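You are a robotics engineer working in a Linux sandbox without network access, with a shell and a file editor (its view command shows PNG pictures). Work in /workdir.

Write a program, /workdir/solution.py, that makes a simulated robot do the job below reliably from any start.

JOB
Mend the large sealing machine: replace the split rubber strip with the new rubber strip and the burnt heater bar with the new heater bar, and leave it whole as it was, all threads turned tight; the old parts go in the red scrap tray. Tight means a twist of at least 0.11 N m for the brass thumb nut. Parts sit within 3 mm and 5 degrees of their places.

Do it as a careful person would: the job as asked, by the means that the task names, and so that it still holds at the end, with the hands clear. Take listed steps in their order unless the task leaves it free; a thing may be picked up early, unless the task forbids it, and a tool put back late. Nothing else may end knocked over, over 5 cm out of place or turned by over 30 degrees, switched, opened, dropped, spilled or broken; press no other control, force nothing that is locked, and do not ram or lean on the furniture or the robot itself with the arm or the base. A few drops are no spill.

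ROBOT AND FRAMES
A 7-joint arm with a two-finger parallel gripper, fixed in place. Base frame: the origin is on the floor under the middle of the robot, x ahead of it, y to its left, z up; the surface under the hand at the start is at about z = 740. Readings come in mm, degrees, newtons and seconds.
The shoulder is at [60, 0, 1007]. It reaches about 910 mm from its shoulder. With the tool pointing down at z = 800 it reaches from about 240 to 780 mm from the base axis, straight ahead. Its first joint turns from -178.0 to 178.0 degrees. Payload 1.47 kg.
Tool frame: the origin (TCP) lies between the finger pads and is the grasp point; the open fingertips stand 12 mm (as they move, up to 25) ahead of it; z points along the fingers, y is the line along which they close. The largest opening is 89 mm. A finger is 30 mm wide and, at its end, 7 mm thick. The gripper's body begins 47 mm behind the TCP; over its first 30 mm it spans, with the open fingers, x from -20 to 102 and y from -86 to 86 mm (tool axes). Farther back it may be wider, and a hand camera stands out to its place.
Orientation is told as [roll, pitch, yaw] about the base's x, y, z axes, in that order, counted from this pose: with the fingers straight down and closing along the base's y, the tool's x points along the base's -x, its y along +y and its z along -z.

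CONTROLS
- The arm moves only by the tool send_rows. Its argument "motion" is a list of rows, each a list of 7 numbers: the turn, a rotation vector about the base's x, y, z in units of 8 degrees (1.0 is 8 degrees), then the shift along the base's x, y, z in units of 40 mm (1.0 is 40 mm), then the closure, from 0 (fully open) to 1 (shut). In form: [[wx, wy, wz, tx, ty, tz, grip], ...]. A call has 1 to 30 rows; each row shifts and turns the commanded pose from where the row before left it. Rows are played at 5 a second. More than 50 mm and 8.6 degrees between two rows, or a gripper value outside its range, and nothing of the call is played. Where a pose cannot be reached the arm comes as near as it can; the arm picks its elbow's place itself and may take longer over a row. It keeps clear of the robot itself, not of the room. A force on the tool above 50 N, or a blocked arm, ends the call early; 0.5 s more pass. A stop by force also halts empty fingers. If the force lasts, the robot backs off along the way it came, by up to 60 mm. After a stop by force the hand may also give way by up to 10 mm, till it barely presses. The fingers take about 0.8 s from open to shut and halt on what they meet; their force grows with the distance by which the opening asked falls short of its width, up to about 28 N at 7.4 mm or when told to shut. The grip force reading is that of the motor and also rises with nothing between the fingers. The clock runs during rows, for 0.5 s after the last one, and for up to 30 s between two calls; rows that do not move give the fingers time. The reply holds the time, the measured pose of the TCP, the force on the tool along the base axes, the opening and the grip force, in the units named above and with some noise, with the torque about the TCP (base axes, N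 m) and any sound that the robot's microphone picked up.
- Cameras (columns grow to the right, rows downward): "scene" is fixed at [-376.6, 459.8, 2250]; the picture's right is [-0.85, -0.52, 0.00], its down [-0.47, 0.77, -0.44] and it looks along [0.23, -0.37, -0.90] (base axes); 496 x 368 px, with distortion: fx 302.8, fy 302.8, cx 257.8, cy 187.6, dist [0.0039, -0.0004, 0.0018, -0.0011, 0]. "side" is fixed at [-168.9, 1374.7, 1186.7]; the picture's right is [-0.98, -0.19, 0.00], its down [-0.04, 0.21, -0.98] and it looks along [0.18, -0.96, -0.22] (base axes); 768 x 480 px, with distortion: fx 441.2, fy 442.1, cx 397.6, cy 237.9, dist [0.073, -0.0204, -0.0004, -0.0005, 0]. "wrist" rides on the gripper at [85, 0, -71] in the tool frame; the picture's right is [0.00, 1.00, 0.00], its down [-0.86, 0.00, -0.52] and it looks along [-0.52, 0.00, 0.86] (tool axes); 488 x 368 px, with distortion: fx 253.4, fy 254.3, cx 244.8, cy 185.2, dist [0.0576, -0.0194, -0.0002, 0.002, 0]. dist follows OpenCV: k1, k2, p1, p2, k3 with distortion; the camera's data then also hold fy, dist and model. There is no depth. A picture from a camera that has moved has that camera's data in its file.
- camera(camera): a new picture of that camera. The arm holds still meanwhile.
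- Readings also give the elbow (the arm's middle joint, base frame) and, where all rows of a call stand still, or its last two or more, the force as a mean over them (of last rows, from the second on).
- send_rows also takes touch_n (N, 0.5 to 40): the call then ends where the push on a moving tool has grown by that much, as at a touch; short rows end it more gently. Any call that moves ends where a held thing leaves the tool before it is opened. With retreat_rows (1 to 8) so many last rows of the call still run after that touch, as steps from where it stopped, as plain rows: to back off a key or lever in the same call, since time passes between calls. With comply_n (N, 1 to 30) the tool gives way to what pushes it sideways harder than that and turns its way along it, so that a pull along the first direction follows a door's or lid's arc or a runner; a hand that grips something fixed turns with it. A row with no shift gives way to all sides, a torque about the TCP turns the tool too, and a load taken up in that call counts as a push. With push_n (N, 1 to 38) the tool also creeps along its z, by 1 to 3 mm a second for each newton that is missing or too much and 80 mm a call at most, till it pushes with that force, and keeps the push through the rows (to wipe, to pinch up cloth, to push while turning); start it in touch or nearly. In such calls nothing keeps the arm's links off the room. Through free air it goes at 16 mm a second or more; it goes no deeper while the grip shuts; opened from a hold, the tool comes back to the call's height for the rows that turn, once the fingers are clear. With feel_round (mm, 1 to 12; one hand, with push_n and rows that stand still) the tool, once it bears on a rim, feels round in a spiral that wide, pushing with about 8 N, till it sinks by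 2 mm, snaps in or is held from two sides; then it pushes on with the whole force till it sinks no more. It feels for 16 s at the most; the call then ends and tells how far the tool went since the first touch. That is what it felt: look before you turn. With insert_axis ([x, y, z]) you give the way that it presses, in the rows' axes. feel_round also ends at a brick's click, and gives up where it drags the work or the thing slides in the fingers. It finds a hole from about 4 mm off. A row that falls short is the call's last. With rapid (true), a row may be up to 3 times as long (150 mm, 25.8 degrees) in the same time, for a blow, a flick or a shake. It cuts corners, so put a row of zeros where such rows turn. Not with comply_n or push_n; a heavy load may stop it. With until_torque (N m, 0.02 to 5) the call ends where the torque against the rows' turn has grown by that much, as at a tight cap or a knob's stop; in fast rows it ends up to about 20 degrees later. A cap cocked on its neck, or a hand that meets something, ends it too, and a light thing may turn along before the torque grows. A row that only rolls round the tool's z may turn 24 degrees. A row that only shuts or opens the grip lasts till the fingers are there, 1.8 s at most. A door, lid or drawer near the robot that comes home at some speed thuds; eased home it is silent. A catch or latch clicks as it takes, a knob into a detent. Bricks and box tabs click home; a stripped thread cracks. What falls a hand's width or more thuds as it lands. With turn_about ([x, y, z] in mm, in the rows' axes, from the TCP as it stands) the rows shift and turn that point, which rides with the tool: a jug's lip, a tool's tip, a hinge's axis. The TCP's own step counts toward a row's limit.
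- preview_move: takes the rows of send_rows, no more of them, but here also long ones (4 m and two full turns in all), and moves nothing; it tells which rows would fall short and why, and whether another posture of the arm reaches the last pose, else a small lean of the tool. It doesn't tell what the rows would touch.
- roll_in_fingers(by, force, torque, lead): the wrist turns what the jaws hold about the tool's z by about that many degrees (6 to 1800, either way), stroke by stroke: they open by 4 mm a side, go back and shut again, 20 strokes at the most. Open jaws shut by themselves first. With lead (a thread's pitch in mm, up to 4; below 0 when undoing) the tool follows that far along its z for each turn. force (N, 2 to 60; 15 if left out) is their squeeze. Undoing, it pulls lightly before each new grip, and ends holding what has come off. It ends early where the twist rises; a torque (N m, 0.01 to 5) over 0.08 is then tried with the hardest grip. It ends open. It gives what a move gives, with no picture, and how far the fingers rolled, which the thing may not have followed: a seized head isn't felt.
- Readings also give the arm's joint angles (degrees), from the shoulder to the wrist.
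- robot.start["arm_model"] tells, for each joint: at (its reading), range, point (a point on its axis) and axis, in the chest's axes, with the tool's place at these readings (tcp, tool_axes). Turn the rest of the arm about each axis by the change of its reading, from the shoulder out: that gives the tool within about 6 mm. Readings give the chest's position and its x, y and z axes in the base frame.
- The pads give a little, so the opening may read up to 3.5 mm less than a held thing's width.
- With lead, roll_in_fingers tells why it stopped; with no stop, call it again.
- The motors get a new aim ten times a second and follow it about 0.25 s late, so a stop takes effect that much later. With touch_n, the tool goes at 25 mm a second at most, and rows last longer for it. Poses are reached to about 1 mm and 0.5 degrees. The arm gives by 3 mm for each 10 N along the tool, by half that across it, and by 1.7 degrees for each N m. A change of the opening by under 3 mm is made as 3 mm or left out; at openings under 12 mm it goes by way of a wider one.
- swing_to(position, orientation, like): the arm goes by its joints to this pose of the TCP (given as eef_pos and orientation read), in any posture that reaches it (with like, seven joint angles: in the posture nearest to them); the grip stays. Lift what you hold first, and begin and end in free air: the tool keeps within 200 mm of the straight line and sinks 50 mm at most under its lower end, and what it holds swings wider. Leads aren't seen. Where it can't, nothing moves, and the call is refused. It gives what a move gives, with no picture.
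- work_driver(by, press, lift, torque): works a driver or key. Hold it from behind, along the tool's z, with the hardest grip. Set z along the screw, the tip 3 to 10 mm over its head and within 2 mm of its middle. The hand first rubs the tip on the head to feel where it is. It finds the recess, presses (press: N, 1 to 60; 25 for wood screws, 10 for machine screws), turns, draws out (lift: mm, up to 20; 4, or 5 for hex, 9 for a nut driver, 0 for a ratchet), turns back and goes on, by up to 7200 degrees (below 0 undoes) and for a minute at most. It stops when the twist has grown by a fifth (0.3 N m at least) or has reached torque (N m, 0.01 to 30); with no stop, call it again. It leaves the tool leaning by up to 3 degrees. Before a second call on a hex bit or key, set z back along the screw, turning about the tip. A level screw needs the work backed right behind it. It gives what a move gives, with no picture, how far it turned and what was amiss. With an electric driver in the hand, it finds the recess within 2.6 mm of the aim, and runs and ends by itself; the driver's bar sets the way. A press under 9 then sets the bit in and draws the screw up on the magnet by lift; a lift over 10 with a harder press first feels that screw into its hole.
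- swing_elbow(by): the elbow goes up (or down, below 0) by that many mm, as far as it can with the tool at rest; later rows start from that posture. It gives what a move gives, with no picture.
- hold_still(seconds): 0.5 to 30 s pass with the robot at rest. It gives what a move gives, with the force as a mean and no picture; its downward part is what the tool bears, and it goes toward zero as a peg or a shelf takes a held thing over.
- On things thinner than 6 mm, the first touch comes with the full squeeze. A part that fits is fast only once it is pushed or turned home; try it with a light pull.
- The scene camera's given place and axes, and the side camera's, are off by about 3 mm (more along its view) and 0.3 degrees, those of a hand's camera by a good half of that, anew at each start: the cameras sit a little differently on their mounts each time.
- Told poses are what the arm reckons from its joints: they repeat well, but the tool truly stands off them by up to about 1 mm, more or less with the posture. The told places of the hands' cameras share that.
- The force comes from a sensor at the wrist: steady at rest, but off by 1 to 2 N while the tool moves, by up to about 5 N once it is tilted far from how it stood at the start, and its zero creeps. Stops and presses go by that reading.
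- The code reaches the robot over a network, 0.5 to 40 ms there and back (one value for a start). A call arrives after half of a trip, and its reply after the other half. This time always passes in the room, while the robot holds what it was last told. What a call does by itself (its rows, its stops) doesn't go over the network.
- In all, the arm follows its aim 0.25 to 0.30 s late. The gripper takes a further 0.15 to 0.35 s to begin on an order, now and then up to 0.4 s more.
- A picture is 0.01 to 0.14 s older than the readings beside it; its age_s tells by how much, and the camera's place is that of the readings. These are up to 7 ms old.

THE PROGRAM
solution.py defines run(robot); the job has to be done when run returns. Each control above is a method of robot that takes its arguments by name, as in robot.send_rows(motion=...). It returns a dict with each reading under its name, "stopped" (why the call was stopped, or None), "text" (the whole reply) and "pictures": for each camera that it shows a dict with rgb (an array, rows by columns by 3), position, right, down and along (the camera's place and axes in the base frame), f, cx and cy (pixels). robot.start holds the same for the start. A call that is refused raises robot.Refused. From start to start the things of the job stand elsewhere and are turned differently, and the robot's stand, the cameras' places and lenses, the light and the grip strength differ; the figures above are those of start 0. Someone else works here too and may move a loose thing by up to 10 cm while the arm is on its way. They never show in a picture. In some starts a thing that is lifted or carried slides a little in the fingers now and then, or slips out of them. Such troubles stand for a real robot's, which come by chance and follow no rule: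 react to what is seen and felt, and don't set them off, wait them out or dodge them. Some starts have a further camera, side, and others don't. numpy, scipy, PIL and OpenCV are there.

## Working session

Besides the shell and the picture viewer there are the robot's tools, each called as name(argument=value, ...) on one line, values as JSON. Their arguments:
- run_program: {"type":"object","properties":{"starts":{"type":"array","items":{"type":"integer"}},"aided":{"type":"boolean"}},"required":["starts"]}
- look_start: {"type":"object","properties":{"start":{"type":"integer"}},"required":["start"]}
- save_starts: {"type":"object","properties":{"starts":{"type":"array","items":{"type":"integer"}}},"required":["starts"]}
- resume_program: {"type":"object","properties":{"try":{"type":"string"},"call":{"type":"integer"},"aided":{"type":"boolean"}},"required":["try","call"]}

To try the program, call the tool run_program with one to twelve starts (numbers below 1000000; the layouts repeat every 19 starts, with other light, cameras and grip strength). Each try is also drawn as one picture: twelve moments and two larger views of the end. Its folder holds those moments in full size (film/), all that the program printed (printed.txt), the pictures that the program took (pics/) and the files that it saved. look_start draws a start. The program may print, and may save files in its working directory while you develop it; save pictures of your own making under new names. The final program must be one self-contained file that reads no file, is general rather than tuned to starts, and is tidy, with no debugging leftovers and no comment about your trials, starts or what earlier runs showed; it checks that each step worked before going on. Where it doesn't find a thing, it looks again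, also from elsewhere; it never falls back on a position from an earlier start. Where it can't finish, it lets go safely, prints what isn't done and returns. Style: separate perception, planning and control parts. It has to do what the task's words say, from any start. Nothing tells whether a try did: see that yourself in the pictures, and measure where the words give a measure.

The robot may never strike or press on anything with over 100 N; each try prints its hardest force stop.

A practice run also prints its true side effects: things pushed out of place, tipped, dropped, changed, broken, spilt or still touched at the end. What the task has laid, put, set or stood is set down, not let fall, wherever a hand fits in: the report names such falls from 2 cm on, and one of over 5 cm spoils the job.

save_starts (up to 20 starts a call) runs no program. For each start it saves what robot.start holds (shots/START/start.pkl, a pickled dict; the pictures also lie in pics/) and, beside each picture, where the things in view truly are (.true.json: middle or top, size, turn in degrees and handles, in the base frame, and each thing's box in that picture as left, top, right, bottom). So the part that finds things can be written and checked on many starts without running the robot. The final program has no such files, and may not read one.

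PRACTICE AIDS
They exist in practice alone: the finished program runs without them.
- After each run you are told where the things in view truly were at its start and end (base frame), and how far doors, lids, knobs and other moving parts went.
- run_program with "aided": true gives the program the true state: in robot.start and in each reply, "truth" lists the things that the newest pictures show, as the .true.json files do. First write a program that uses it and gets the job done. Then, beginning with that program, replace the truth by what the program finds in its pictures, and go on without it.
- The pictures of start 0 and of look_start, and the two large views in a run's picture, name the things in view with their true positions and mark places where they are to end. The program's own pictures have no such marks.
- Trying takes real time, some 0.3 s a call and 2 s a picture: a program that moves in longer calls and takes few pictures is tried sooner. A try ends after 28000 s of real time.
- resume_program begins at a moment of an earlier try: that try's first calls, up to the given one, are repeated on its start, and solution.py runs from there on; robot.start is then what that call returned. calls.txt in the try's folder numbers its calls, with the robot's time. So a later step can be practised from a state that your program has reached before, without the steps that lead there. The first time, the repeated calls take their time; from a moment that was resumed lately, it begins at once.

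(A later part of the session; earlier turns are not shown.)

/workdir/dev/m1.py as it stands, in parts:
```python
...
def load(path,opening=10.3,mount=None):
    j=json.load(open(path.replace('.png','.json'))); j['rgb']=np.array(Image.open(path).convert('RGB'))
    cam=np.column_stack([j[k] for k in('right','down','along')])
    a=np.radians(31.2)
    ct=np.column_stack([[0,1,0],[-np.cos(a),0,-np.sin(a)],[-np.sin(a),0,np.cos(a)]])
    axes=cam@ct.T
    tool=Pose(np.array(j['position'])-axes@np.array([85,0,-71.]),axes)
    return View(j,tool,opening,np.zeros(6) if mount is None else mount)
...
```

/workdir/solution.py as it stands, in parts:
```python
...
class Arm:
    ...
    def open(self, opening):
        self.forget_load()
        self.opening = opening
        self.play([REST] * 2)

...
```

```bash
cd /workdir && python3 - <<'E'
from PIL import Image, ImageDraw
import glob, json, numpy as np
mach={222:(396,252),223:(308,337),224:(479,328),225:(476,363),226:(474,204),227:(236,427),228:(469,267),229:(512,260),230:(333,229),231:(482,327)}
W,H=390,294
im=Image.new('RGB',(W*4,H*3))
for i,s in enumerate(mach):
    ps=sorted(glob.glob(f'runs/077_start{s}/pics/*wrist.png'))
    pick=None
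    for p in ps:
        j=json.load(open(p[:-4]+'.json'))
        pos,al=np.array(j['position']),np.array(j['along'])
        hit=pos+al*(765-pos[2])/al[2]
        if np.hypot(*(hit[:2]-mach[s]))<170: pick=p
    t=Image.open(pick).convert('RGB').resize((W,H))
    ImageDraw.Draw(t).text((4,4),f'{s} {pick.split("/")[-1]}',fill=(255,255,0))
    im.paste(t,(i%4*W,i//4*H))
im.save('dev/end_m.png')
for s in (224,225):
    ps=sorted(glob.glob(f'runs/077_start{s}/pics/*wrist.png'))[:48]
    W,H=195,147
    im=Image.new('RGB',(W*8,H*6))
    for i,p in enumerate(ps):
        t=Image.open(p).convert('RGB').resize((W,H))
        ImageDraw.Draw(t).text((4,4),p.split("/")[-1][:3],fill=(255,255,0))
        im.paste(t,(i%8*W,i//8*H))
    im.save(f'dev/seq_{s}.png')
E
sed -n 1578,1822p solution.py
```

```text
    def push_clear(self, thing):
        """Pushes a thing that is hemmed in to where the fingers have room; tells whether there was a way."""
        arm = self.arm
        push = best_push(thing, self.bench.solids(thing) + thing.snags)
        if push is None:
            return False
        start, end, opening = push
        arm.open(opening)
        if self.reach_down(start):
            arm.follow([end.at_height(arm.z)], step=5, touch_n=6.0)
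            thing.pose = thing.pose.shifted(at(arm.tool.origin - start.origin, 0))
        arm.move(arm.tool.raised(25))
        thing.lost = True
        return True

    def pick(self, thing, **wishes):
        """Takes up a long thing that lies loose."""
        arm, bench = self.arm, self.bench

        def plan():
            choice = best_grip(thing, bench.solids(thing) + thing.snags, **wishes)
            if choice is None:
                raise Trouble(f"the {thing.name} is out of reach")
            return choice

        arm.open(26)
        bench.confirm(thing, lambda: grip_views(thing, plan()[0]))
        grip, opening = plan()
        thing.loose, thing.views = True, []
        if room(grip, opening, bench.solids(thing) + thing.snags) < -0.5 and self.push_clear(thing):
            raise Trouble(f"the {thing.name} was hemmed in")
        arm.open(opening)
        if not self.reach_down(grip, deeper=3.0 * thing.rough):
            thing.lost = thing.rough
            thing.snags += snags_beside(grip, opening)
            raise Trouble(f"the fingers met something beside the {thing.name}")
        arm.close(thing)
        arm.take(thing, squared(thing, arm.tool))
        arm.move(arm.tool.raised(12), step=6)

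    def set_down(self, goal, force=2.0):
        """Lowers the load from over the hand's goal until it rests, and lets go unless it rests too high."""
        arm = self.arm
        over = arm.tool
        arm.lower(goal.origin[2] - 4, force)
        if arm.z > goal.origin[2] + 7:
            arm.move(over)
            return False
        thing, level = arm.load, arm.held.carried(goal).origin[2]
        arm.open(thing.shape.size[1] + 7)
        thing.expect(Pose.flat(at(thing.pose.origin, level), thing.pose.yaw), thing.shape)
        arm.move(arm.tool.raised(20))
        return True

    def lay_on_tray(self, place, force):
        """Sets the load down at a place that is given in the tray's frame; tells whether that worked."""
        arm, bench = self.arm, self.bench

        def goal():
            return hand_for(easier_way(place(bench.tray.pose, bench.machine.pose), arm.held, arm.tool), arm.held)

        bench.confirm(bench.tray, lambda: [goal().at_height(CARRY_LEVEL + arm.held.origin[2])])
        bench.travel(goal().raised(22))
        return self.set_down(goal(), force)

    def fetch(self, spare):
        """Takes up a spare upright and by its middle; one that lies awkwardly is first laid across the tray."""
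        arm, bench = self.arm, self.bench
        for _ in range(8):
            if arm.load and not self.lay_on_tray(staging_place, 3.0):
                raise Trouble(f"the {spare.name} came down on something")
            arm.open(40)
            bench.regain_posture()
            bench.confirm(spare, lambda: end_views(spare, arm.tool))
            if spare.shape.foot and not spare.rough:
                self.tip_over(spare)
                continue
            self.pick(spare)
            if not spare.shape.foot and not spare.rough and abs(arm.held.origin[0]) < 5:
                return
        raise Trouble(f"the {spare.name} could not be taken upright")

    def reach_into_machine(self, seat, thing, opening):
        """Puts the open fingers round the middle of a part in its seat, their tips just over the deck."""
        arm, bench = self.arm, self.bench
        arm.open(opening)
        thing.expect(seat.carried(bench.machine.pose))
        side = min(ENDS, key=lambda side: wrist_turn(hand_on(thing.pose, side, 0, 0)))
        view = bench.look_from(hand_on(thing.pose, side, 60, 85))
        thing.expect(seat.carried(bench.machine_here(view)))
        grip = hand_on(thing.pose, side, 0, DECK - seat.origin[2] + FINGERTIP)
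        bench.travel(grip.raised(14))
        self.touch_deck(grip)
        return grip

    def touch_deck(self, grip):
        arm = self.arm
        arm.settle(grip.raised(5), np.zeros((1, 3)), 0.8)
        if not arm.lower(grip.origin[2] - 3) or arm.z > grip.origin[2] + 3:
            raise Trouble("the fingers did not come down on the deck")

    def sight(self, seat):
        """Tells the hand's pose that puts the load in its seat, from a view of the machine's end."""
        arm, bench = self.arm, self.bench
        target = easier_way(seat.carried(bench.machine.pose), arm.held, arm.tool)
        seat = target.within(bench.machine.pose)
        view = bench.look_from(hand_for(target, arm.held).moved(u=40).at_height(CARRY_LEVEL + arm.held.origin[2]))
        return hand_for(seat.carried(bench.machine_here(view)), arm.held)

    def touch_beside(self, home, rim, force):
        """Touches the load down beside its seat, where it rests rim higher, and corrects the home's height by that."""
        arm = self.arm
        arm.move(home.moved(v=5).at_height(arm.z), step=20)
        if not arm.lower(home.origin[2] + rim + 5, step=2.5):
            arm.lower(home.origin[2] + rim - 4, force, step=0.7)
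        if abs(arm.z - rim - home.origin[2]) > 3.7:
            raise Trouble(f"the {arm.load.name} does not sit square in the fingers")
        return home.at_height(arm.z - rim)

    def feel_into(self, seat, rim, sink, force):
        """Tries the load on its seat and round about, until it sinks that far below the seat's rim or snaps in."""
        arm = self.arm
        marks = arm.held.place(np.array([[STUD_U, 0, 0], [-STUD_U, 0, 0]]))
        for attempt, offset in enumerate(dither(0.6, 12)):
            if attempt % 6 == 0:
                home = self.touch_beside(self.sight(seat), rim, force)
            arm.move(arm.tool.at_height(home.origin[2] + rim + 5), step=4)
            arm.settle(home.moved(*offset).raised(rim + 3), marks, 0.4)
            arm.lower(home.origin[2] + rim - sink - 2, force, step=0.7)
            if arm.z < home.origin[2] + rim - sink or "snap" in arm.sounds:
                return home
        raise Trouble(f"the {arm.load.name} did not go into its place")

    def touch_top(self, seat, height, u):
        """Comes down on a part with the shut fingertips and tells how much too high it lies there."""
        arm, bench = self.arm, self.bench
        error = np.interp(u, (-STUD_U, STUD_U), self.height_errors)
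        top = seat.carried(bench.machine.pose).moved(u, 0, height + error)
        side = min(ENDS, key=lambda side: abs(yaw_of(hand_on(top, side, 0, 0)) - yaw_of(arm.tool)))
        touch = hand_on(top, side, 0, tip_length(0))
        arm.move(arm.tool.at_height(max(arm.z, touch.origin[2] + 12)))
        arm.open(0)
        bench.travel(touch.raised(8))
        arm.lower(touch.origin[2] - 3)
        return arm.z - touch.origin[2]

    def scrap(self, thing, take_out, slots):
        arm, bench = self.arm, self.bench
        if not thing.loose:
            take_out()
        elif arm.load is not thing:
            bench.find(thing)
            if lies_in(bench.tray.pose, thing):
                grip, solids = best_grip(thing, bench.solids(thing)), bench.solids(thing) + thing.snags
                slot = scrap_place(bench.tray.pose, bench.machine.pose, slots[0])
                if abs(slot.local(ends_of(thing))[:, 1]).max() < 9 or not grip or room(*grip, solids) < 1:
                    return
            self.pick(thing)
        self.lay_in_slot(slots)

    def lay_in_slot(self, slots):
        if not any(self.lay_on_tray(partial(scrap_place, aside=slot), 4.0) for slot in slots):
            raise Trouble(f"the {self.arm.load.name} came down on something")

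    def check_scrap(self, thing):
        """Puts an old part back if it no longer lies in the tray."""
        if self.arm.load is not thing:
            if self.bench.in_tray(thing):
                return
            self.pick(thing)
        self.lay_in_slot(BAR_SLOTS)

    # the strip

    def pry_out_strip(self):
        """Levers the strip out of its groove over a corner of the fingertips."""
        arm, strip = self.arm, self.bench.old_strip
        grip = self.reach_into_machine(GROOVE, strip, STRIP_OPENING)
        arm.close(strip)
        arm.sounds = ""
        fulcrum = grip.axes @ (-15.0, 0.0, FINGERTIP)
        for _ in range(8):
            arm.play([(grip.axes[:, 1] * 2, STILL)], turn_about=fulcrum.tolist())
            if "pop" in arm.sounds:
                break
        arm.open(STRIP_OPENING)
        self.touch_deck(grip)
        arm.move(arm.tool.raised(1))
        arm.close(strip)
        held = squared(strip, arm.tool)
        if arm.feel(12, 3.0, step=2.0):
            raise Trouble("the split strip is still fast in its groove")
        arm.take(strip, held)

    def tip_over(self, spare):
        """Gives a spare a quarter turn towards upright, across the tray's rims where the lower finger has room."""
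        arm, bench, tray = self.arm, self.bench, self.bench.tray
        arm.open(26)
        bench.confirm(tray, lambda: [overview(tray.pose.origin, 150)])
        place = staging_place(tray.pose, bench.machine.pose)
        back = -tray_frame(tray.pose, bench.machine.pose)[0].axes[:, 0]
        foot, depth = spare.shape.foot, spare.shape.size[2] - 2.7
        sides = ENDS if foot == 2 else (foot * np.sign(back @ place.axes[:, 1]),)
        solids, wishes = bench.solids(spare) + spare.snags, {"offsets": (0,), "depth": depth, "sides": sides}
        choice = best_grip(spare, solids, **wishes)
        if not choice or room(*choice, solids) < 1:
            self.pick(spare)
            return
        self.pick(spare, **wishes)
        if spare.rough:
            return
        bench.travel(hand_on(place, 1, 0, 55))
        arm.move(tipping_hand(place, back, arm.held, spare.shape.size[2]), step=15)
        arm.lower(arm.z - 18, force=1.5, step=1.0)
        arm.open(spare.shape.size[1] + 5)
        arm.move(arm.tool.shifted(18 * back), step=2)
        arm.move(arm.tool.raised(50))
        arm.move(hand_on(place, 1, 0, 70))
        spare.expect(place.shifted(3 * back))

    def fit_strip(self):
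        """Presses the strip in till it snaps, which the lightest touch may bring about, or till it bears a pull."""
        arm = self.arm
        if "snap" not in arm.sounds:
            self.fetch(self.bench.new_strip)
            home = self.feel_into(GROOVE, DECK - GROOVE_FLOOR, 1.3, 2.0)
            arm.lower(home.origin[2] - 3, step=1.0)
            if not arm.press(32, until="snap"):
                arm.move(arm.tool.raised(1))
                if not arm.feel(12, 3.0):
                    raise Trouble("the new strip did not snap into its groove")
        arm.open(STRIP_OPENING)

    def press_strip(self):
        """Presses on both halves of the strip, and judges their height by the bare deck beyond its end."""
        self.height_errors += self.touch_top(GROOVE, DECK - GROOVE_FLOOR, BARE_DECK_U)
        errors = []
        for u in (80, -80):
            error = self.touch_top(GROOVE, STRIP_SIZE[2], u)
            before = self.arm.z
            self.arm.press(10 if error < 1.2 else 25)
            errors.append(error + self.arm.z - before)
        if max(map(abs, errors)) > 1.8:
            raise Trouble("the new strip does not lie home")
```

View /workdir/dev/end_m.png

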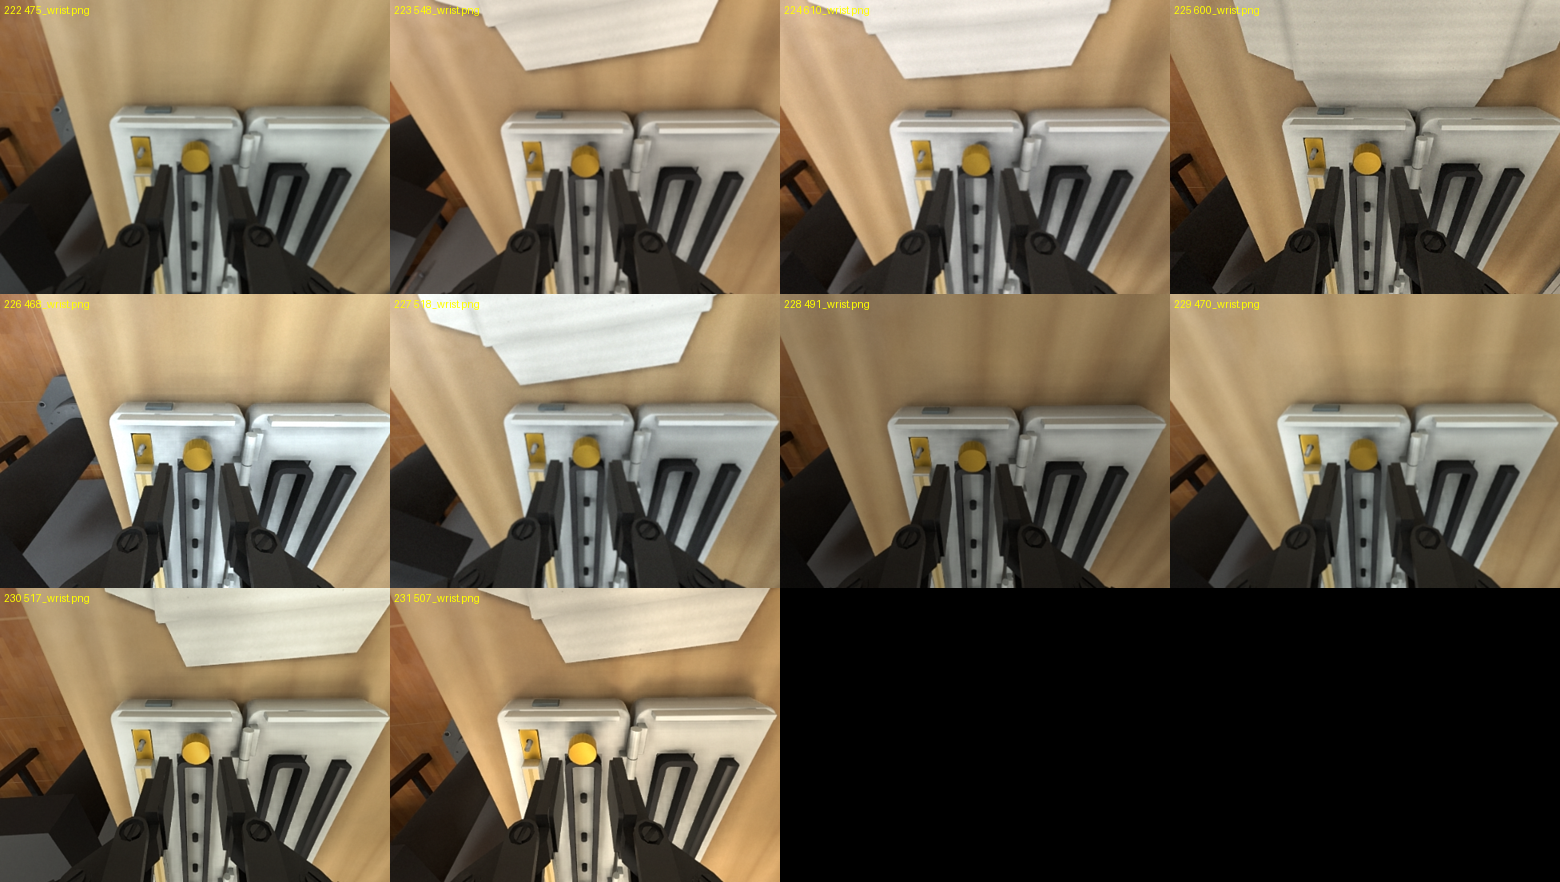

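View /workdir/dev/seq_225.png

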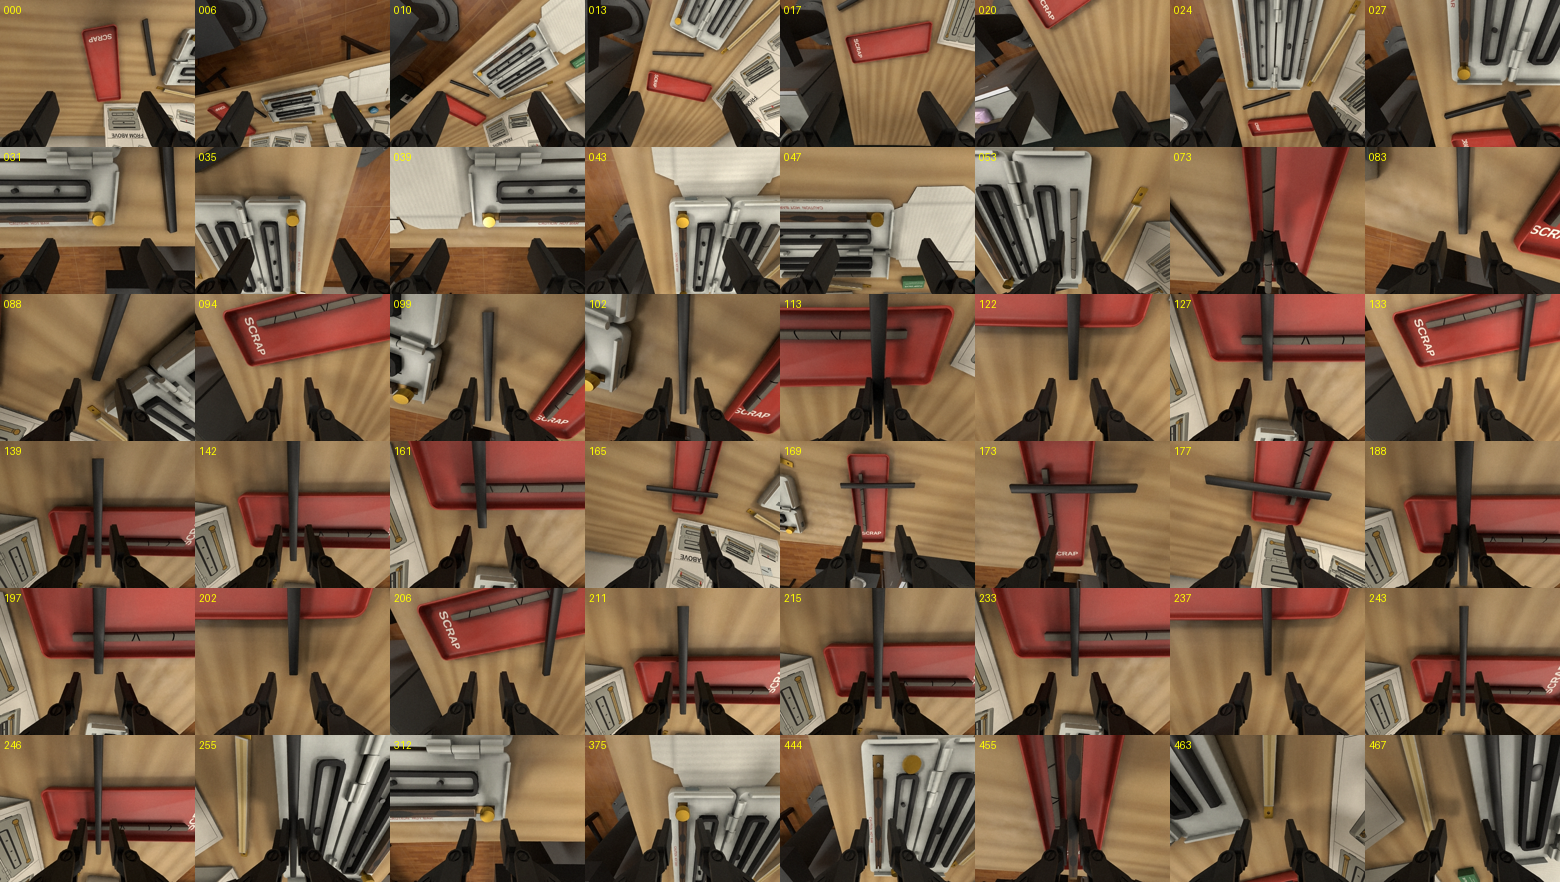

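View /workdir/dev/seq_224.png

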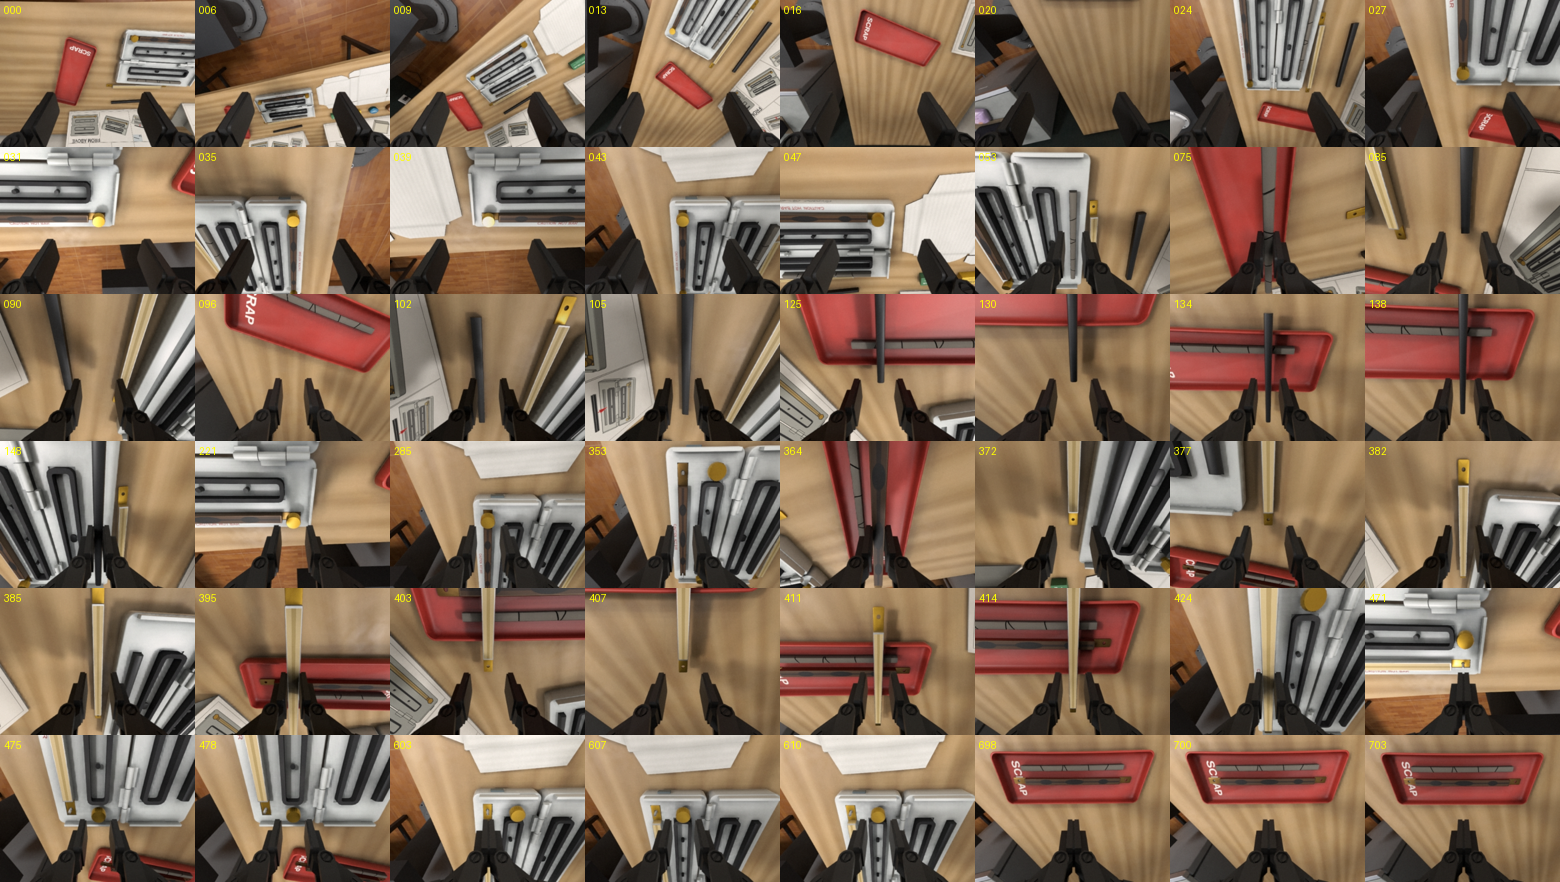

